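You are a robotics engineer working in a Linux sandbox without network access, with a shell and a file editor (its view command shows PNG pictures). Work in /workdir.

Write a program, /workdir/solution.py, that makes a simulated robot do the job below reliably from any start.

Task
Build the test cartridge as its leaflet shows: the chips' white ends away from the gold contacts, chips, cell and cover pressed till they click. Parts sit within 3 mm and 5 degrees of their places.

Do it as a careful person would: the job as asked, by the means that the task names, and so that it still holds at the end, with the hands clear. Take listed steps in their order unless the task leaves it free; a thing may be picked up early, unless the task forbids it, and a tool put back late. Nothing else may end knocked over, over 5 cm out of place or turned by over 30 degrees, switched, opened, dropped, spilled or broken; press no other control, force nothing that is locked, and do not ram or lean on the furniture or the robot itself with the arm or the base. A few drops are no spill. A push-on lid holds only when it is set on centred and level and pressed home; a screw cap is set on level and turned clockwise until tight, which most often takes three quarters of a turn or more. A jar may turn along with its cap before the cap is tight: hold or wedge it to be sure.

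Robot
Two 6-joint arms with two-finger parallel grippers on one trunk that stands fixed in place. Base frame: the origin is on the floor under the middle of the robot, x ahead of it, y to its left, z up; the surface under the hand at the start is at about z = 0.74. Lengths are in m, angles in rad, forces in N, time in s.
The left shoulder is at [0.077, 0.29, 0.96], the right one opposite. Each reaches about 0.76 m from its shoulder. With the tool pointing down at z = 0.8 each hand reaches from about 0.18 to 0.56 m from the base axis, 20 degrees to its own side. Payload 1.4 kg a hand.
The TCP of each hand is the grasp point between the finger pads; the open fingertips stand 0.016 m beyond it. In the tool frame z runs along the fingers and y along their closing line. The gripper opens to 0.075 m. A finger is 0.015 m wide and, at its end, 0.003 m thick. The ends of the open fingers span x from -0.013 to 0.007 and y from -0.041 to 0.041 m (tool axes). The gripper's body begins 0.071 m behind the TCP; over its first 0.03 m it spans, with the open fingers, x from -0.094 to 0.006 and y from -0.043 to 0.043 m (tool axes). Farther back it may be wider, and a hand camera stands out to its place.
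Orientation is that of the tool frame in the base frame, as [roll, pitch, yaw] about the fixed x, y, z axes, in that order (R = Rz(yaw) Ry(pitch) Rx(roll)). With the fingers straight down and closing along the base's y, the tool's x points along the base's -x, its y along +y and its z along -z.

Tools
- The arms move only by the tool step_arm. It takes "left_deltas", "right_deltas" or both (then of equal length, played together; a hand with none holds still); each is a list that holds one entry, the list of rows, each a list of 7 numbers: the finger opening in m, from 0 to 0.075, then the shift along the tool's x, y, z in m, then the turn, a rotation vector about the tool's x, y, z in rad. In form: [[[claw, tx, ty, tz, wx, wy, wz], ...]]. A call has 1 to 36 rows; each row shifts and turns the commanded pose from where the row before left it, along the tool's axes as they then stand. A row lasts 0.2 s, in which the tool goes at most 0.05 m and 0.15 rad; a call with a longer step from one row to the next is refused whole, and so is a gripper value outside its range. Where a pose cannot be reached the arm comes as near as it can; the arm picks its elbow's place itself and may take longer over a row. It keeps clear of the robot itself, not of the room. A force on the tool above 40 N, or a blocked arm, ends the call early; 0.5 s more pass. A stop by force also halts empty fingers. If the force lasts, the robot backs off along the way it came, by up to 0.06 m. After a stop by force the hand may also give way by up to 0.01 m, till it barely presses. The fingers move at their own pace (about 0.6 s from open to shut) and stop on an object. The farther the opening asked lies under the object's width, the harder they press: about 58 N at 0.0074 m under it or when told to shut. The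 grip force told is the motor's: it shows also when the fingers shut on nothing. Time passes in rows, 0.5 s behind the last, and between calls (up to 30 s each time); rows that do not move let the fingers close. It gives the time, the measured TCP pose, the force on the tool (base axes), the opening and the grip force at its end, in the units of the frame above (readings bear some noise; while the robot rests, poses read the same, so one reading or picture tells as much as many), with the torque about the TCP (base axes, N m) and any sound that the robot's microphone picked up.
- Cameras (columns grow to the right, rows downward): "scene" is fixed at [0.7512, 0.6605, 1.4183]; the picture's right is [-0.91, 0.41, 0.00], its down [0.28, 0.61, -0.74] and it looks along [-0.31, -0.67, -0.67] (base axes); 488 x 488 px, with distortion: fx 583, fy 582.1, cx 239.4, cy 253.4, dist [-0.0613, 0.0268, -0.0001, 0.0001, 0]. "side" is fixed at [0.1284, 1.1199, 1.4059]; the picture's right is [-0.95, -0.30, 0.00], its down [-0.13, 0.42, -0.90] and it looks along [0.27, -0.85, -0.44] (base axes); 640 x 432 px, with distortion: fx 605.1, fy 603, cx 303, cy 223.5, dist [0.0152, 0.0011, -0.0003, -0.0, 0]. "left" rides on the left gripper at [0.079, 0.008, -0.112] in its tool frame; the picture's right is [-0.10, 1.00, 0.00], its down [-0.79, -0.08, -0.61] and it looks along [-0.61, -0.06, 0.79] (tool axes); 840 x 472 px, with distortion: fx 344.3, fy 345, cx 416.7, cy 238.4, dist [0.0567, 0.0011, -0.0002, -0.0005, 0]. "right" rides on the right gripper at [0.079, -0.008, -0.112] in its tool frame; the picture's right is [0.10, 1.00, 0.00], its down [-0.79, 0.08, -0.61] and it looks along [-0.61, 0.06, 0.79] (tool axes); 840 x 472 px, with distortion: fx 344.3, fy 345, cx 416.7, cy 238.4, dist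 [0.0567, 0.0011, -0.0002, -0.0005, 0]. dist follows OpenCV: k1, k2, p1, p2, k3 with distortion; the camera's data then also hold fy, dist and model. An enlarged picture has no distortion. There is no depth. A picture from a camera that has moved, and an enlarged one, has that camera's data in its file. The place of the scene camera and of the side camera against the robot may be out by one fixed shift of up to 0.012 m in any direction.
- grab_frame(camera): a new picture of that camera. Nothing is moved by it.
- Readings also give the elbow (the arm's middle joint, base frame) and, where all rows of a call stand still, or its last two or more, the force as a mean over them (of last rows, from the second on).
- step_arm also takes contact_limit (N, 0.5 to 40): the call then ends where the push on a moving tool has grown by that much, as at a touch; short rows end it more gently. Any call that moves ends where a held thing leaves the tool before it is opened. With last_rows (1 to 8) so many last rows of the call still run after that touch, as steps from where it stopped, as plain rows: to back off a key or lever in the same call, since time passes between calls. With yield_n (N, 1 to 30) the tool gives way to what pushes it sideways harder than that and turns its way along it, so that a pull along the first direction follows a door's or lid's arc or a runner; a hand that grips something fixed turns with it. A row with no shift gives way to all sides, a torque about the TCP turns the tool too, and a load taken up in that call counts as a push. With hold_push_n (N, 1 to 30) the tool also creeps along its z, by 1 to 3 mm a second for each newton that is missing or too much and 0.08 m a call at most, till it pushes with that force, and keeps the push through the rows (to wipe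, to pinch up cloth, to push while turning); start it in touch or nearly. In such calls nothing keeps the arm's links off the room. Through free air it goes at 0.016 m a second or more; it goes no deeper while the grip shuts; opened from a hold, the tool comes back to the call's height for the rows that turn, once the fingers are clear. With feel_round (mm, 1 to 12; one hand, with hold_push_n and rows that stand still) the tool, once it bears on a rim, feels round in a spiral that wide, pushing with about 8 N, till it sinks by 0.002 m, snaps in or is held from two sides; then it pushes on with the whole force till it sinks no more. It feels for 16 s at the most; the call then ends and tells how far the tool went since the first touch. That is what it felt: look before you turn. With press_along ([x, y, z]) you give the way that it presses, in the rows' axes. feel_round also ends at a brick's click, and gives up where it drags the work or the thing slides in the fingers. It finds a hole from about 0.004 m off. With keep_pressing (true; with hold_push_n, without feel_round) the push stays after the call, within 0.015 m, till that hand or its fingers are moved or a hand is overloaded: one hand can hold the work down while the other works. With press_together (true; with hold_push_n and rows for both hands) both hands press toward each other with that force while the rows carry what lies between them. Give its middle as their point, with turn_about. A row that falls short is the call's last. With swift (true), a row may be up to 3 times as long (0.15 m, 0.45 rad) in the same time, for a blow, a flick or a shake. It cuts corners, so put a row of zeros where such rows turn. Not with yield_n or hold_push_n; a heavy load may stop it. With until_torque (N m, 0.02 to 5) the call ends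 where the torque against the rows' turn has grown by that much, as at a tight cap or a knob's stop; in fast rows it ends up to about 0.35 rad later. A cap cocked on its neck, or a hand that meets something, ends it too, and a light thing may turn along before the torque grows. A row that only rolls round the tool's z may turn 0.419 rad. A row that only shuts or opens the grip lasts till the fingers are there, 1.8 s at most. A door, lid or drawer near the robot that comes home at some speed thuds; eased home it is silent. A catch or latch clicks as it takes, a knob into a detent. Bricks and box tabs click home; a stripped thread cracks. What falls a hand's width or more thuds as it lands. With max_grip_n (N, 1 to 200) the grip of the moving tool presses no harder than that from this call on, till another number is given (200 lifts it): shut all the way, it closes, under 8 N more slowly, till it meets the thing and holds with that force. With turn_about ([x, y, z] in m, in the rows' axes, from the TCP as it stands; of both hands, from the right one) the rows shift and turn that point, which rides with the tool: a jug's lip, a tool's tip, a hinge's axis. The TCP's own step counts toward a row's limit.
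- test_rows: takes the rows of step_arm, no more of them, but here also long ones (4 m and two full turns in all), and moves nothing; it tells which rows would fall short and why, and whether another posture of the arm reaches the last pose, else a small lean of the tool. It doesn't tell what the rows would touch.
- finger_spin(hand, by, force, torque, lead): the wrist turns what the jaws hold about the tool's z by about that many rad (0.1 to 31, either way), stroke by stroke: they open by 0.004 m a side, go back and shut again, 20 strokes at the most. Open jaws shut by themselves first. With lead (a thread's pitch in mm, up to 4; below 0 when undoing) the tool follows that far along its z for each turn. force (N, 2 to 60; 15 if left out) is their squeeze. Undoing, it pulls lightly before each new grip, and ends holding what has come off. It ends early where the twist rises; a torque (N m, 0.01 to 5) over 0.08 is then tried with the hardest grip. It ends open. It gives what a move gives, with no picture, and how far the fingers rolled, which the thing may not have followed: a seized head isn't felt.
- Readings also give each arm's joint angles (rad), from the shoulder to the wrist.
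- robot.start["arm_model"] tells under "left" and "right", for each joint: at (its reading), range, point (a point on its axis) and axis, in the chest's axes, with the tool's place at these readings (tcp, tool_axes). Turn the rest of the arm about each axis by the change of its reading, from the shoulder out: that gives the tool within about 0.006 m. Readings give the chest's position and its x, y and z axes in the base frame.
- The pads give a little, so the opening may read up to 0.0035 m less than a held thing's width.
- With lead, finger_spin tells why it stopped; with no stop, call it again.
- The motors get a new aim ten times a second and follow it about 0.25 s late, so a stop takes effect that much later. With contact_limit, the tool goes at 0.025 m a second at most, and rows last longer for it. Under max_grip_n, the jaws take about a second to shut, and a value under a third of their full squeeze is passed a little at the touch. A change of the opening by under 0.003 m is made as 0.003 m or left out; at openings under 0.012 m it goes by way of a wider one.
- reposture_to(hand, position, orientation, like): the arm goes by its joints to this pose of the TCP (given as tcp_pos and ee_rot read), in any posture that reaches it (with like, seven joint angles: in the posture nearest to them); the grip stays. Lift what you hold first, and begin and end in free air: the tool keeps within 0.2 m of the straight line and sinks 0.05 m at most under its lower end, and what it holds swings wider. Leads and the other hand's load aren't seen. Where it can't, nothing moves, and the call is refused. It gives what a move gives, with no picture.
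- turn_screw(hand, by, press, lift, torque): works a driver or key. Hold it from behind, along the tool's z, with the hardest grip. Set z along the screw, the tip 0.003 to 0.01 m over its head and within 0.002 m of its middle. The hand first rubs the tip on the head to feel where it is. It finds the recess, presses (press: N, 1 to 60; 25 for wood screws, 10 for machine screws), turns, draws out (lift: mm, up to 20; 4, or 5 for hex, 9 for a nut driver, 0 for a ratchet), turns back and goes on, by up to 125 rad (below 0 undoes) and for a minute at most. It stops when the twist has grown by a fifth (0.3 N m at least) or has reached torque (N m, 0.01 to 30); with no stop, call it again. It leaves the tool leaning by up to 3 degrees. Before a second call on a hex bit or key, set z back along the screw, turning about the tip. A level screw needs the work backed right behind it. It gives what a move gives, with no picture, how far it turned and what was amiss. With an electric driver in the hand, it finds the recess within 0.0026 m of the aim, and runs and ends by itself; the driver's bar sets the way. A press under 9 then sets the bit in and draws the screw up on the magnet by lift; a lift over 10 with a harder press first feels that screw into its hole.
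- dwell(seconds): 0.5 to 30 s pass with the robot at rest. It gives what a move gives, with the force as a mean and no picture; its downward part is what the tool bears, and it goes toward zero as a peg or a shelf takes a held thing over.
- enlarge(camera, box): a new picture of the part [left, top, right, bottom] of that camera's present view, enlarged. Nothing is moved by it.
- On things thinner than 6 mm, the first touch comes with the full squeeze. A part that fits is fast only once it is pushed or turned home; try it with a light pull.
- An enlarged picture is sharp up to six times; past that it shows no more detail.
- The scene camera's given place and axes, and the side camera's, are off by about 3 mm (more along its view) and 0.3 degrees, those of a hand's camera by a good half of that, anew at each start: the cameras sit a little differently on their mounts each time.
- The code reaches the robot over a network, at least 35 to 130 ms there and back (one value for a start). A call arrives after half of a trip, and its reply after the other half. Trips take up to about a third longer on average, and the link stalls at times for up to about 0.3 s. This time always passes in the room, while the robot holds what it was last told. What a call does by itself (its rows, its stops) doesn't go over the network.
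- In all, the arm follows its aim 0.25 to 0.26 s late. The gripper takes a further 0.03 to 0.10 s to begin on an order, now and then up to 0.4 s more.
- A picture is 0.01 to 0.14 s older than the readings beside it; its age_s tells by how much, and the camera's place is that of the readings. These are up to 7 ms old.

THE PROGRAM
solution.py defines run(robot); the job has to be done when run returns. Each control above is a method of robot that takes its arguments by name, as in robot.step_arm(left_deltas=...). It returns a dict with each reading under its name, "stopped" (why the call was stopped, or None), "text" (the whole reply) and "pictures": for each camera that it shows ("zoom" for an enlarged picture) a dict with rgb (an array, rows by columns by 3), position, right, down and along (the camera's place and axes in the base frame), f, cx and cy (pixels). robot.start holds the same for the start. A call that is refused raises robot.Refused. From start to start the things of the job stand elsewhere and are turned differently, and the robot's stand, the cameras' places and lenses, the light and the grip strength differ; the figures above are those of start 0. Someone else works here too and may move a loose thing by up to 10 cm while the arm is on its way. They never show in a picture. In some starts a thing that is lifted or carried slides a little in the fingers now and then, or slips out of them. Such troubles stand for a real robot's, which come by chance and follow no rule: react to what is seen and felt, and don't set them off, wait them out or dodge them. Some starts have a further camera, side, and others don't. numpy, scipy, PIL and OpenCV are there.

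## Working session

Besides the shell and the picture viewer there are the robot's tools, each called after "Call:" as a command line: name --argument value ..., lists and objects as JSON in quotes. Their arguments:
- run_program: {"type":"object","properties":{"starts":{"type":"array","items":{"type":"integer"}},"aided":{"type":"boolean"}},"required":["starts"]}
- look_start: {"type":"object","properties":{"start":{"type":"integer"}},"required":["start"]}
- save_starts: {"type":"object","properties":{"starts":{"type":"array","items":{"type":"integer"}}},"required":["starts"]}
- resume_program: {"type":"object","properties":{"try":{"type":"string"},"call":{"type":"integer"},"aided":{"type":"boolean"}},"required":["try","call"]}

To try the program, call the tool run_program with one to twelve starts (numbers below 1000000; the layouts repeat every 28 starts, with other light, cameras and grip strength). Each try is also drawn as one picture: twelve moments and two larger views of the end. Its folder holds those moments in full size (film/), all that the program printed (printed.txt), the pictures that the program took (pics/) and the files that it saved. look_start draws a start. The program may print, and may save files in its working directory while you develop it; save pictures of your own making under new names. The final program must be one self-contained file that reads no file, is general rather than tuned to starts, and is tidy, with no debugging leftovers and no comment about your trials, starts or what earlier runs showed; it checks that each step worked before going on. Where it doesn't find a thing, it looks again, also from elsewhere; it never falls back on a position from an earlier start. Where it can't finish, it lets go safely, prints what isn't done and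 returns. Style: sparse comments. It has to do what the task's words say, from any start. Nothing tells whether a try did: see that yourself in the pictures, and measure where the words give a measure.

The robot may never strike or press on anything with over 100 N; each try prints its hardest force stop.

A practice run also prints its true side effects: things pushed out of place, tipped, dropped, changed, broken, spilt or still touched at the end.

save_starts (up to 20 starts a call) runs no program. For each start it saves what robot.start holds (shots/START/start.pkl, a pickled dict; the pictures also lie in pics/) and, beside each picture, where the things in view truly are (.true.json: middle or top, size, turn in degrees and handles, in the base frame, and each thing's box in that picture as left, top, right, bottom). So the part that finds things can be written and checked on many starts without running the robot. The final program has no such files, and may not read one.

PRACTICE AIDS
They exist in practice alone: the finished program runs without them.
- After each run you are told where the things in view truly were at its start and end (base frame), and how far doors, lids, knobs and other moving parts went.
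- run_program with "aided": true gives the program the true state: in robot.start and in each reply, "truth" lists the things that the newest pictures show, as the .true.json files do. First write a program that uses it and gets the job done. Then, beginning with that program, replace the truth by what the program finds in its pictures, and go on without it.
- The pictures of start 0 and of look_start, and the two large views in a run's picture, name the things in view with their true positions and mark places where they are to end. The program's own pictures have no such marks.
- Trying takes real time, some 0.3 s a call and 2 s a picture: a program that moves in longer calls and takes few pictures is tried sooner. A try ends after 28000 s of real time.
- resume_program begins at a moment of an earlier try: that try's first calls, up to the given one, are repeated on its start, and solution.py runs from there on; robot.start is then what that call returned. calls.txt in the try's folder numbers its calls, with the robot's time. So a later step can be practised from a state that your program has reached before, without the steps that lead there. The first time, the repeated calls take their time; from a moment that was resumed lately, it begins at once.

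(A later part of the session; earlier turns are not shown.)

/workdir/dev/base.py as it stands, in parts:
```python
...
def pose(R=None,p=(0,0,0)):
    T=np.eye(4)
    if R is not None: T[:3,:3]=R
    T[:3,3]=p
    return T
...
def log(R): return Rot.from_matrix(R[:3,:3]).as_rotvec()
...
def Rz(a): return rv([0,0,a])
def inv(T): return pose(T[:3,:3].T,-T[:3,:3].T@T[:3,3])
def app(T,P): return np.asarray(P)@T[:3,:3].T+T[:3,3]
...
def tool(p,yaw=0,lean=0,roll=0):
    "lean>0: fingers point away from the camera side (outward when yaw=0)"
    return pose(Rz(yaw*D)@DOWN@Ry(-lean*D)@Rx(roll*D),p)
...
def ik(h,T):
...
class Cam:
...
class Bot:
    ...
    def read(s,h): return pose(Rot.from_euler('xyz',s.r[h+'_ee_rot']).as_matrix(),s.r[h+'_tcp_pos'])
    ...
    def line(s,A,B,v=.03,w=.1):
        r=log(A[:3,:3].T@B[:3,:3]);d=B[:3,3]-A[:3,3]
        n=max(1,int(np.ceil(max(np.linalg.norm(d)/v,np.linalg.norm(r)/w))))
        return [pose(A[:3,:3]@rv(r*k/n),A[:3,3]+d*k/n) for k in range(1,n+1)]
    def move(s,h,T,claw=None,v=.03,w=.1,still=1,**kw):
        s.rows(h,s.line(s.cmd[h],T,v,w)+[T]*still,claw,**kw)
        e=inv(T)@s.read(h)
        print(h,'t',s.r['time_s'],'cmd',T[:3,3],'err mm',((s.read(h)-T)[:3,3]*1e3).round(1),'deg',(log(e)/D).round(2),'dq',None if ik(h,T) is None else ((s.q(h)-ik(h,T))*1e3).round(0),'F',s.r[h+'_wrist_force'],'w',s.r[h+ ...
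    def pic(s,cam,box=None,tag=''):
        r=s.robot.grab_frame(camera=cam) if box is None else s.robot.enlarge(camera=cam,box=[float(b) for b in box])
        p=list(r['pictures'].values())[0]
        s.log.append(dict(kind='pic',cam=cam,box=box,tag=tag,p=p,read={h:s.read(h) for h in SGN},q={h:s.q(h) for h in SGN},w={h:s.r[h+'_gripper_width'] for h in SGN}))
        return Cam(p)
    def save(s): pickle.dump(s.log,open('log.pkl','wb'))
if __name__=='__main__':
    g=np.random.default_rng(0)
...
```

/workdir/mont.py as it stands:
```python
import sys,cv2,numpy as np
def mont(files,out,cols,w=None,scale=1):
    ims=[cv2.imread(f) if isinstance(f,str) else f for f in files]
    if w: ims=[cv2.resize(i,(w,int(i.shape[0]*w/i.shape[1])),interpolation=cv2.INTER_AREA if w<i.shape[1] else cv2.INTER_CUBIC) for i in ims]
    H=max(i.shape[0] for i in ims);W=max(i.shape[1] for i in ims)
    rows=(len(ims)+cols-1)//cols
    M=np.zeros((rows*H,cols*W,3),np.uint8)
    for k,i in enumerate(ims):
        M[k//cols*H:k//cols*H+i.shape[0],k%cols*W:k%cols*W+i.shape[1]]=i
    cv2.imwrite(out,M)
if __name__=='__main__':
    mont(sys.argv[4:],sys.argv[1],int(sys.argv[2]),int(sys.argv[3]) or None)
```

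View /workdir/view/a.png

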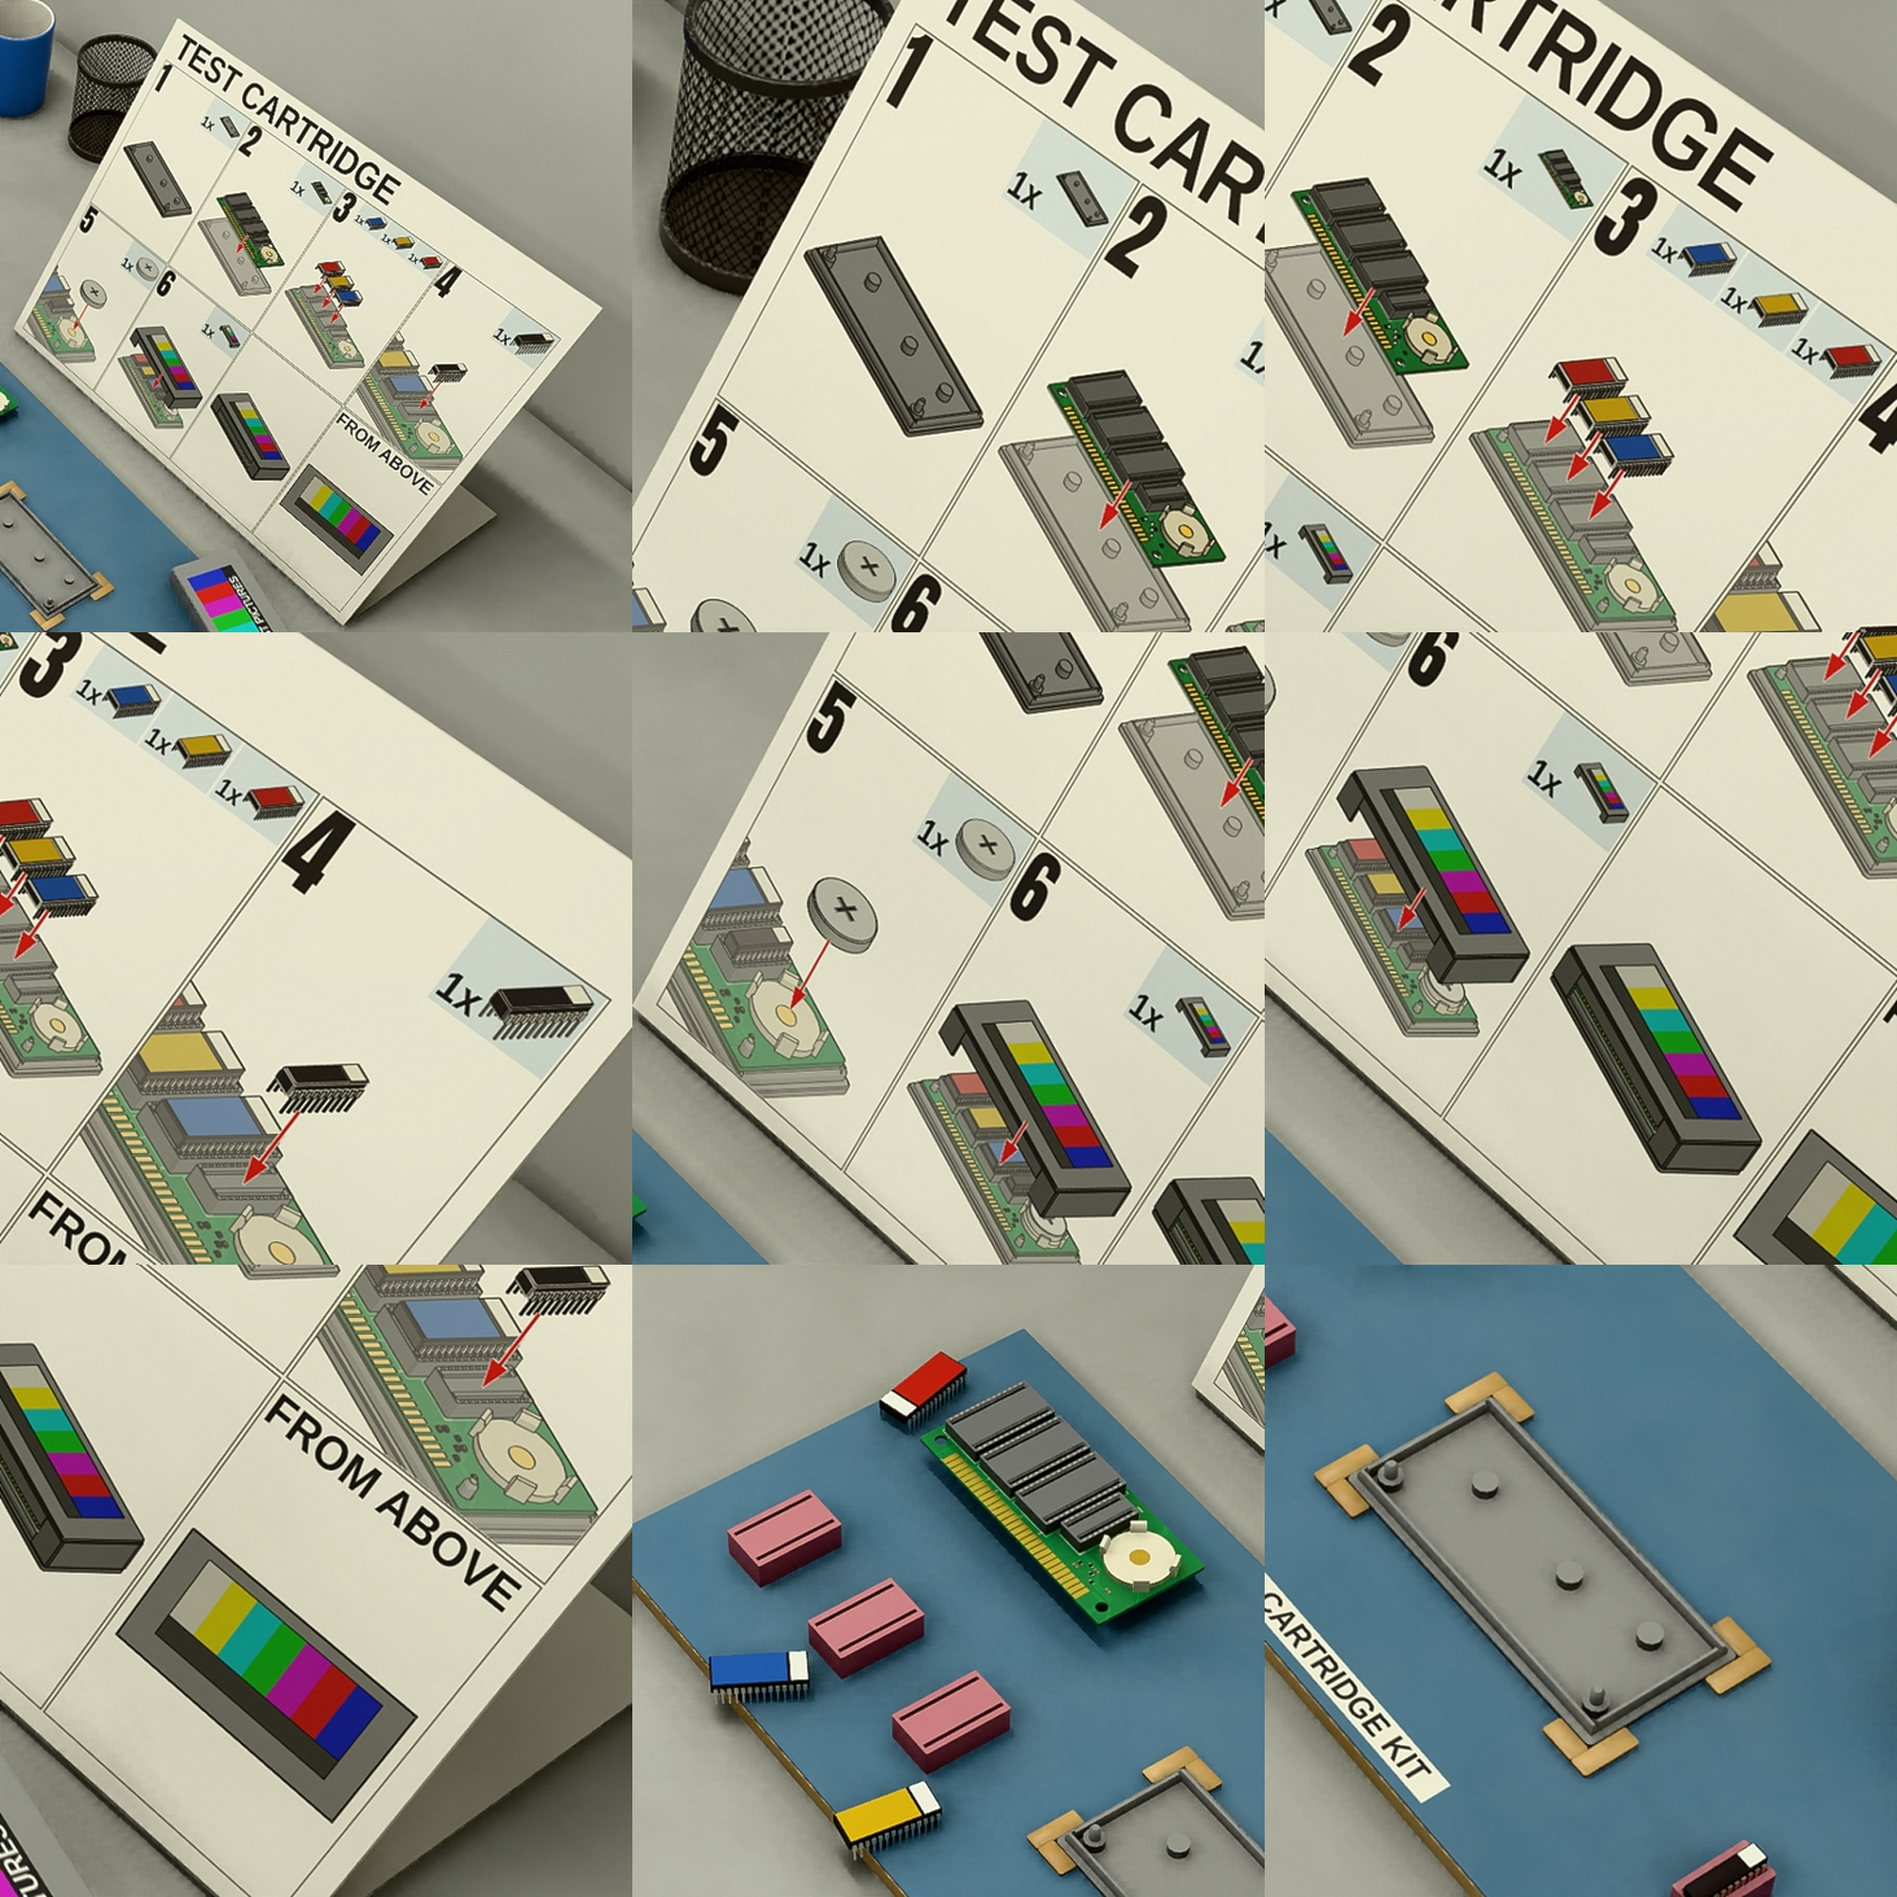

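```bash
cd /workdir; rm view/a.png; python3 mont.py view/a.png 3 600 $(ls runs/005_start0/pics/*_left.png | tail -9) runs/005_start0/pics/*_zoom.png
```

```text
(no output)
```

View /workdir/view/a.png

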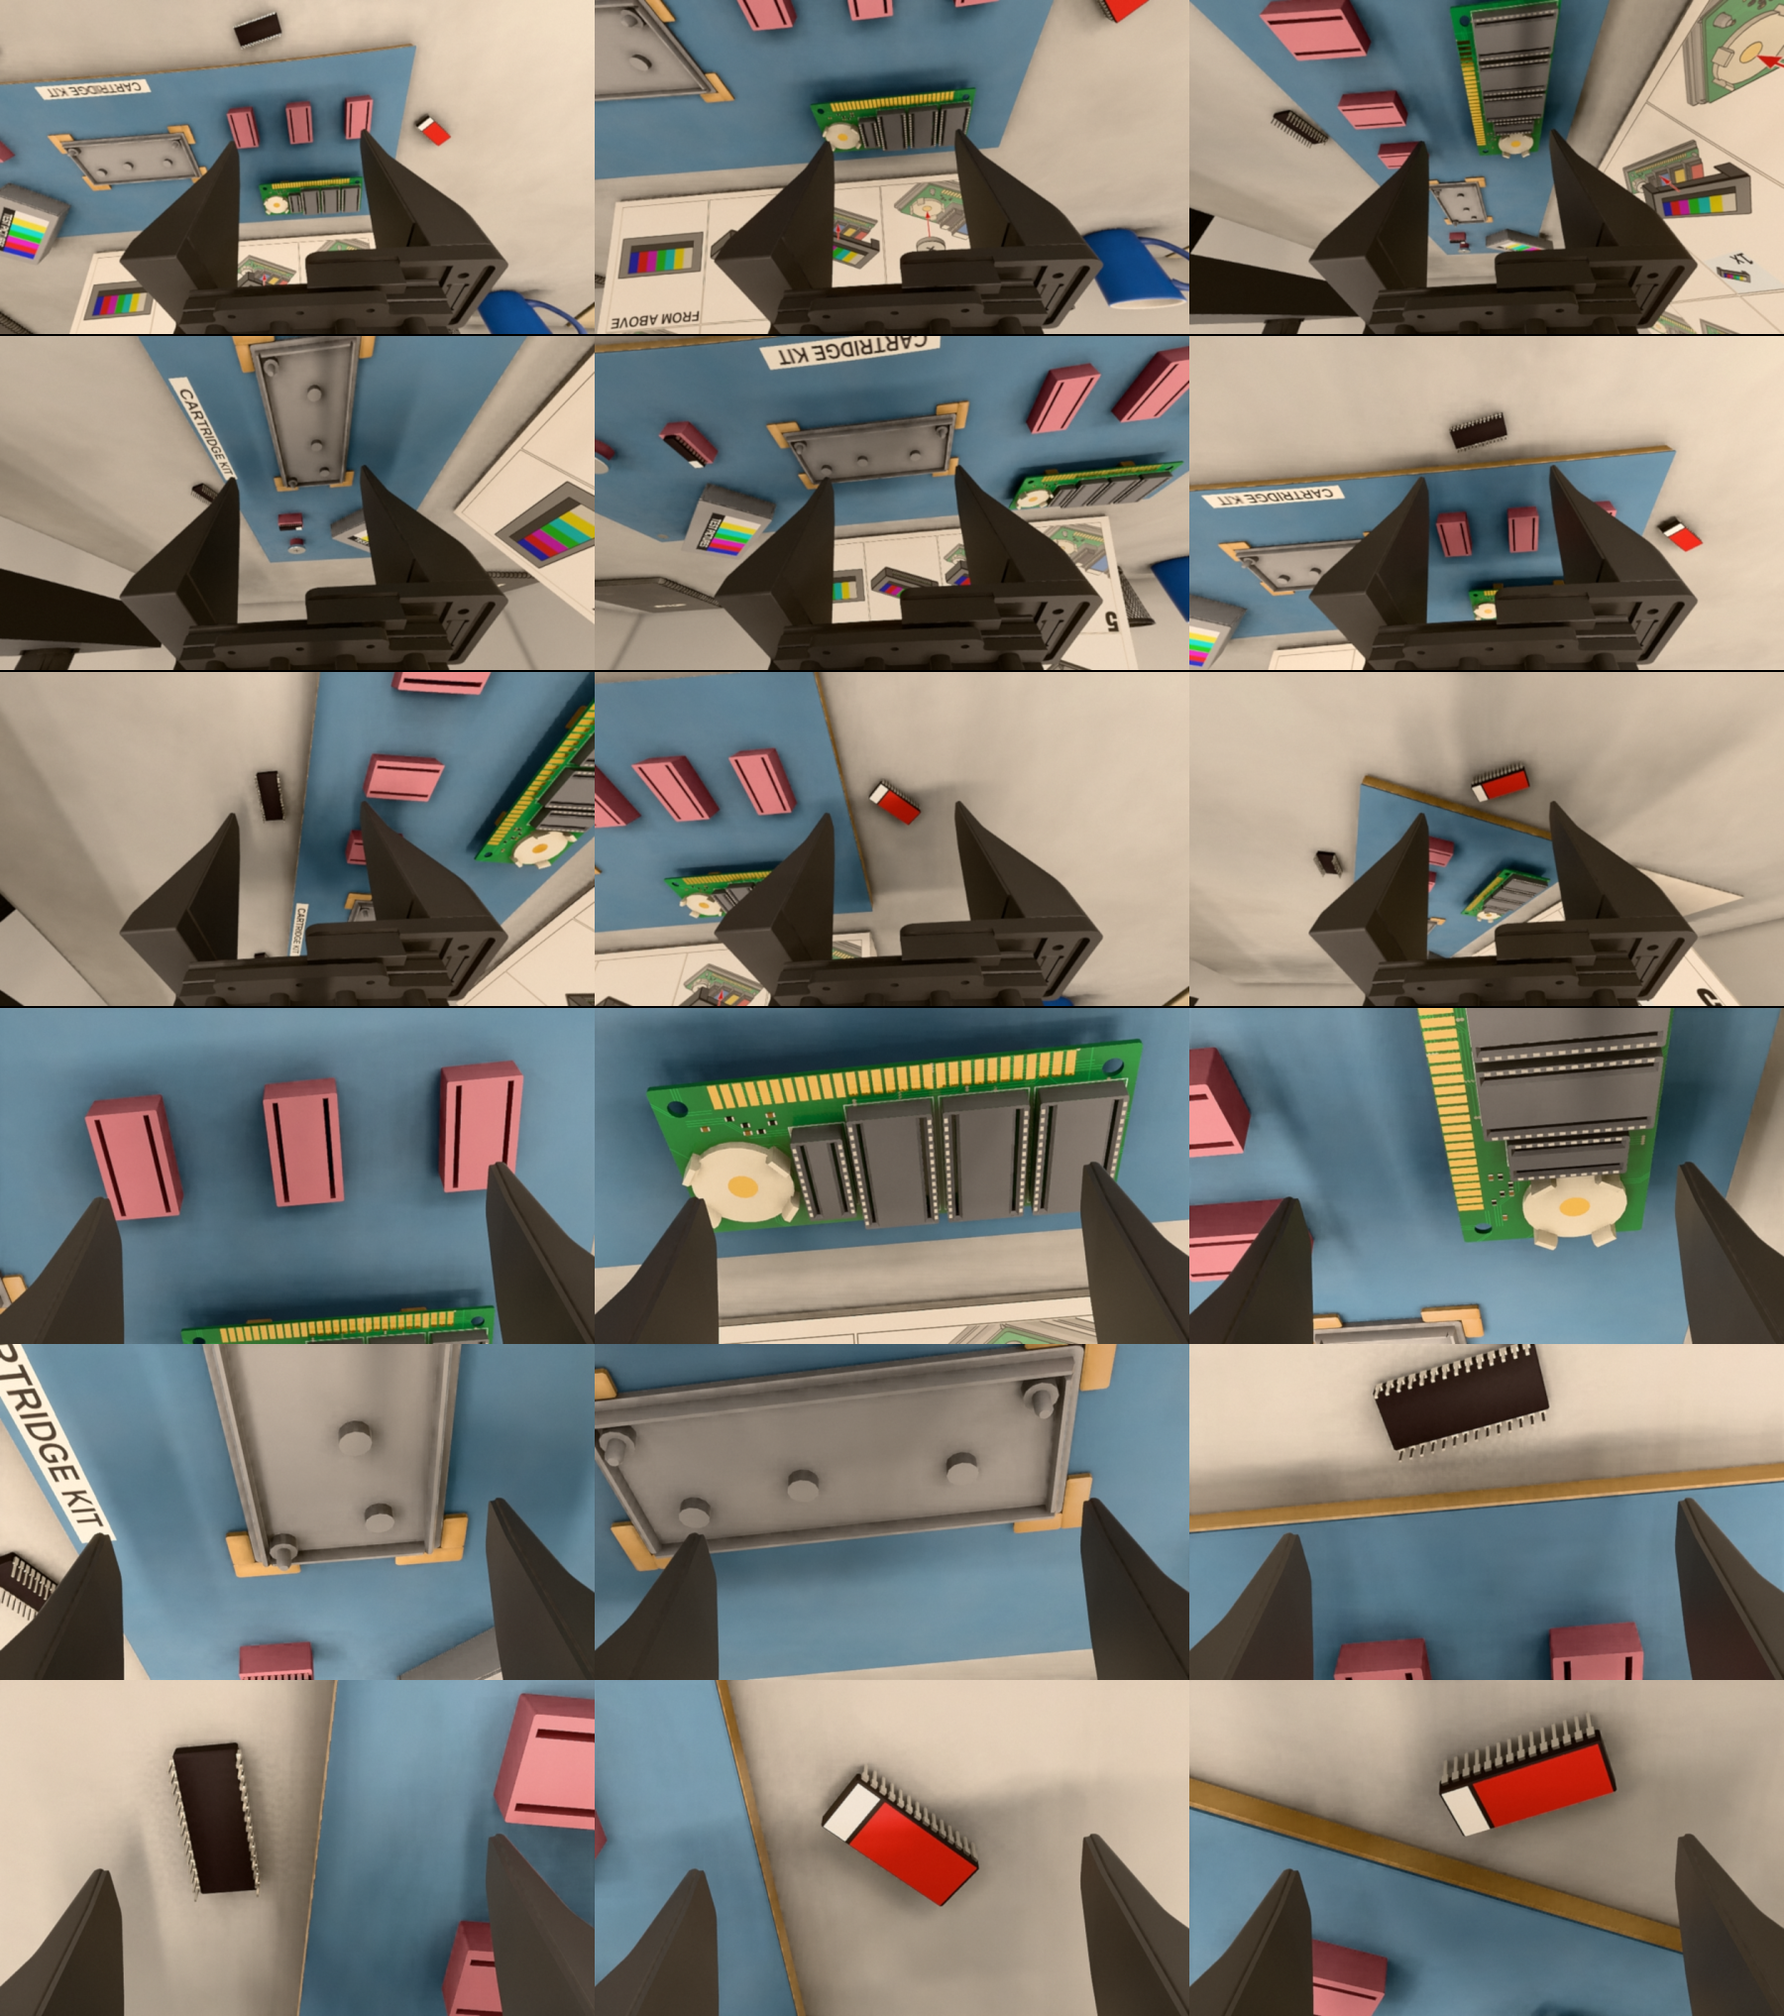

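```bash
cd /workdir; cat > solution.py <<'E'
import sys,os; sys.path.insert(0,'/workdir/dev')
from base import *
def boxat(c,P,w):
    p=app(inv(c.T),P);u=c.cx+c.f*p[0]/p[2];v=c.cy+c.fy*p[1]/p[2]
    h=w*c.rgb.shape[0]/c.rgb.shape[1]
    return [u-w/2,v-h/2,u+w/2,v+h/2]
def run(robot):
    b=Bot(robot)
    b.move('right',tool([.36,-.12,.93]))
    b.move('right',tool([.36,-.07,.93],90,55))
    for i,(yaw,claw) in enumerate([(0,.075),(0,0),(-90,0.0),(-90,.03)]):
        b.move('left',tool([.36,.03,.93],yaw,0),claw=claw,still=4)
        c=b.pic('right',tag=f'f{i}')
        b.pic('right',boxat(c,b.read('left')[:3,3],160),tag=f'f{i}')
        if i in(0,2):
            c=b.pic('side');b.pic('side',boxat(c,b.read('left')[:3,3]+[0,0,.11],260),tag=f's{i}')
            c=b.pic('scene');b.pic('scene',boxat(c,b.read('left')[:3,3]+[0,0,.06],200),tag=f's{i}')
    b.move('left',tool([.36,.1,.95],-90,0),claw=.045)
    b.move('right',tool([.36,-.06,.95],90,90),claw=.045)
    b.move('left',tool([.36,.06,.95],-90,90))
    T=tool([.36,.06,.95],-90,90)@pose(Rz(np.pi/2))
    print(ik('left',T),ik('left',tool([.36,.06,.95],-90,90)@pose(Rz(-np.pi/2))))
    b.move('left',T)
    r=robot.test_rows(left_deltas=[[[.045,0,0,.01,0,0,0]]*13]);print(r['text'])
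    b.pic('left');b.pic('right')
    b.move('left',T@pose(p=[0,0,.085]),v=.01)
    b.pic('left');b.pic('right');b.pic('scene')
    b.save()
E
```

```text
(no output)
```

Call:
run_program --starts '[0]'

```text
start 0: the program ran to its end; ended at 34 s after 33 calls; force stops 0; side effects: none; picture: runs/006_start0/film.png
truly, at the start (base frame, m): cartridge board middle [0.573, 0.205, 0.767], turned -90.0 degrees; program chip middle [0.508, 0.334, 0.745], turned 136.0 degrees; picture chip middle [0.398, -0.062, 0.745], turned -159.0 degrees; memory chip middle [0.401, 0.173, 0.745], turned 10.0 degrees; logic chip middle [0.48, -0.105, 0.763], turned -90.0 degrees; coin cell middle [0.48, -0.175, 0.763], turned -90.0 degrees; cartridge cover middle [0.591, -0.155, 0.761], turned -45.0 degrees; cartridge bottom shell middle [0.51, 0.02, 0.757], turned -90.0 degrees; cartridge kit board middle [0.525, 0.02, 0.751], turned -90.0 degrees
truly, at the end (base frame, m): cartridge board middle [0.573, 0.205, 0.767], turned -90.0 degrees; program chip middle [0.508, 0.334, 0.745], turned 136.0 degrees; picture chip middle [0.398, -0.062, 0.745], turned -159.0 degrees; memory chip middle [0.401, 0.173, 0.745], turned 10.0 degrees; logic chip middle [0.48, -0.105, 0.763], turned -90.0 degrees; coin cell middle [0.48, -0.175, 0.763], turned -90.0 degrees; cartridge cover middle [0.591, -0.155, 0.761], turned -45.0 degrees; cartridge bottom shell middle [0.51, 0.02, 0.757], turned -90.0 degrees; cartridge kit board middle [0.525, 0.02, 0.751], turned -90.0 degrees; cartridge leaflet middle [0.767, 0.081, 0.873], turned -89.0 degrees
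right t 1.4 cmd [ 0.36 -0.12  0.93] err mm [-1.2  0.8  0.1] deg [-0.32 -0.06 -0.03] dq [ 1. -7. 10. -7. -4.  1.] F [-3.6, -1.5, -1.0] w 0.0749
right t 5.8 cmd [ 0.36 -0.07  0.93] err mm [-0.3  0.8 -0.3] deg [0.34 0.23 0.17] dq [  4.  -4.   5. -10.   9.  13.] F [-2.0, -0.5, 0.6] w 0.0749
left t 8.1 cmd [0.36 0.03 0.93] err mm [0.4 0.1 0.6] deg [ 0.49 -0.11  0.26] dq [-4. -6.  8. -9. -7. -7.] F [-3.5, 2.5, -1.4] w 0.0749
left t 10.8 cmd [0.36 0.03 0.93] err mm [-0.1  0.8  0.1] deg [-0.03  0.11  0.09] dq [-2. -1.  1.  1. -2. -4.] F [0.1, 0.0, 0.4] w 0.0
left t 15.7 cmd [0.36 0.03 0.93] err mm [-0.1  0.1 -1.2] deg [ 0.32  0.29 -0.01] dq [-0.  7. -7.  6.  0. -0.] F [3.9, -3.0, 0.8] w 0.0
left t 18.6 cmd [0.36 0.03 0.93] err mm [-0.1  0.4 -1.5] deg [ 0.32  0.4  -0.07] dq [-0.  7. -7.  6.  0. -0.] F [0.7, 0.5, 0.0] w 0.0299
left t 20.3 cmd [0.36 0.1  0.95] err mm [-0.4  0.7 -1.3] deg [-0.03  0.29 -0.3 ] dq [-1.  1.  4. -2.  3.  5.] F [0.9, -1.8, -0.4] w 0.045
right t 22.5 cmd [ 0.36 -0.06  0.95] err mm [1.  1.  1.2] deg [ 0.33  0.09 -0.2 ] dq [  3.  -8.  -3.  18.   9. -10.] F [0.1, 1.2, 0.8] w 0.045
left t 26.5 cmd [0.36 0.06 0.95] err mm [ 1.7 -0.2  0.7] deg [-0.27 -0.    0.1 ] dq [ 0. -1. -3.  4.  5. -2.] F [-0.6, -0.6, 1.9] w 0.045
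[ 0.2803  0.4625  2.7011 -1.5928  0.2803 -1.5708] [ 0.2111  0.6012  2.336  -1.3664  0.2111  1.5708]
left t 30.6 cmd [0.36 0.06 0.95] err mm [ 0.4 -0.1  1.3] deg [ 0.59 -0.4  -0.11] dq [ -1. -32.  -4.  73.  -6. -33.] F [0.6, 0.8, 1.5] w 0.045
every row is in reach
left t 33.5 cmd [ 0.36  -0.025  0.95 ] err mm [ 0.1 -0.4  1.7] deg [0.01 0.   0.29] dq [ 0. -7. -1.  6.  0. -5.] F [-1.0, 0.9, 0.5] w 0.045
```

```bash
cd /workdir; cat > show.py <<'E'
import sys,pickle,cv2
from mont import mont
# show.py rundir cols width idx...
L=[e for e in pickle.load(open(sys.argv[1]+'/log.pkl','rb')) if e['kind']=='pic']
idx=[int(a) for a in sys.argv[4:]] or range(len(L))
ims=[]
for i in idx:
    im=L[i]['p']['rgb'][:,:,::-1].copy();cv2.putText(im,f"{i} {L[i]['tag']}",(5,22),0,.8,(255,0,255),2);ims.append(im)
mont(ims,'view/a.png',int(sys.argv[2]),int(sys.argv[3]) or None)
print(len(L))
E
python3 show.py runs/006_start0 3 600 1 7 9 15 3 11 13 18 19 20
```

```text
21
```

View /workdir/view/a.png

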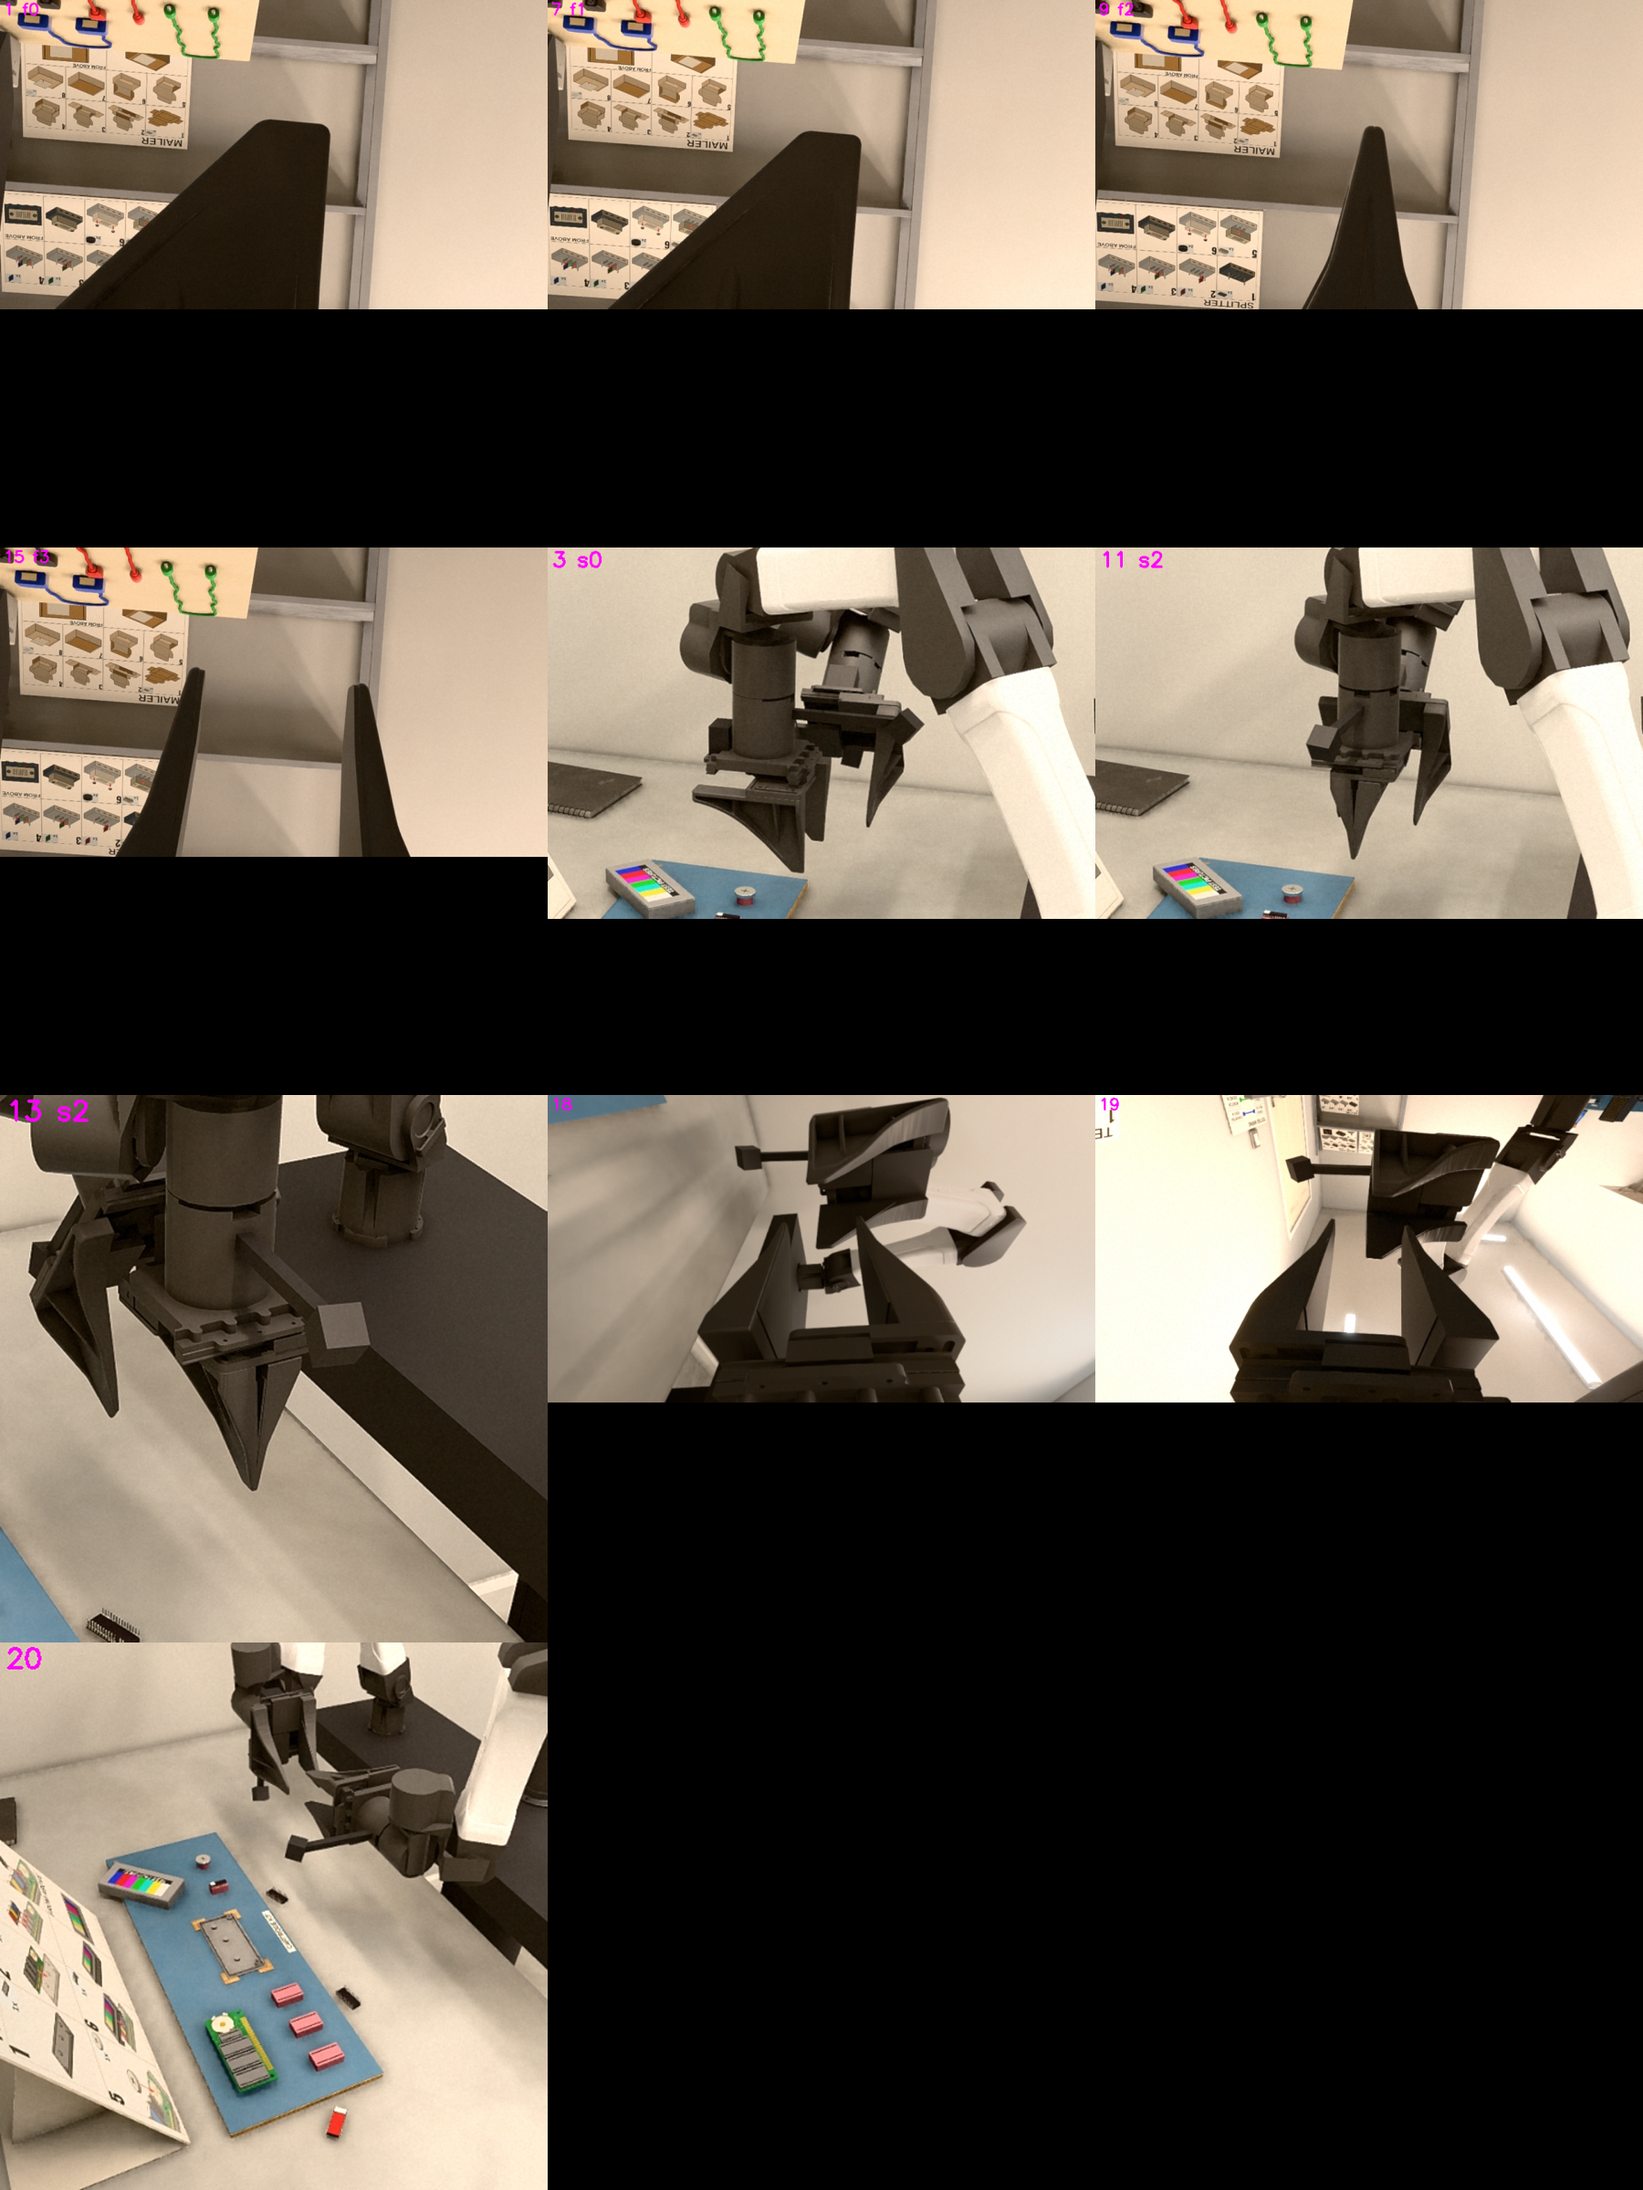

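```bash
cd /workdir
cat > dev/ortho.py <<'E'
import sys,json;sys.path.insert(0,'/workdir/dev')
from base import *
def load(f):
    p=json.load(open(f+'.json'));p['rgb']=cv2.imread(f+'.png')[:,:,::-1];return Cam(p)
def ortho(c,cx,cy,z,hx,hy,s=8,grid=10,off=(0,0)):
    # picture: right = -y, up = +x (as seen from robot)
    ys=cy+hy-np.arange(int(2*hy*s))/s;xs=cx+hx-np.arange(int(2*hx*s))/s
    X,Y=np.meshgrid(xs+off[0],ys+off[1],indexing='ij')
    P=app(inv(c.T),np.stack([X,Y,np.full_like(X,z)],-1)/1e3)
    im=cv2.remap(c.rgb,(c.cx+c.f*P[...,0]/P[...,2]).astype('f4'),(c.cy+c.fy*P[...,1]/P[...,2]).astype('f4'),cv2.INTER_CUBIC)[:,:,::-1].copy()
    o=im.copy()
    for k in range(-int(hy//grid),int(hy//grid)+1):
        u=int((hy-k*grid)*s);cv2.line(o,(u,0),(u,im.shape[0]),(255,0,255),1);cv2.putText(im,str(k*grid),(u+2,12),0,.45,(0,0,0),1)
    for k in range(-int(hx//grid),int(hx//grid)+1):
        v=int((hx-k*grid)*s);cv2.line(o,(0,v),(im.shape[1],v),(255,0,255),1);cv2.putText(im,str(k*grid),(2,v-2),0,.45,(0,0,0),1)
    return cv2.addWeighted(im,.7,o,.3,0)
if __name__=='__main__':
    from mont import mont
    a=ortho(load('runs/003_start0/pics/003_zoom'),573,205,764.6,35,70,8)
    b=ortho(load('runs/003_start0/pics/003_zoom'),573,205,769,35,70,8)
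    c=ortho(load('runs/003_start0/pics/002_zoom'),510,20,754,45,75,7.4)
    mont([a,b,c],'view/a.png',1)
E
PYTHONPATH=. python3 dev/ortho.py
```

```text
Traceback (most recent call last):
  File "/workdir/dev/ortho.py", line 2, in <module>
    from base import *
  File "/workdir/dev/base.py", line 1, in <module>
    import numpy as np, cv2, pickle
ModuleNotFoundError: No module named 'cv2'
```

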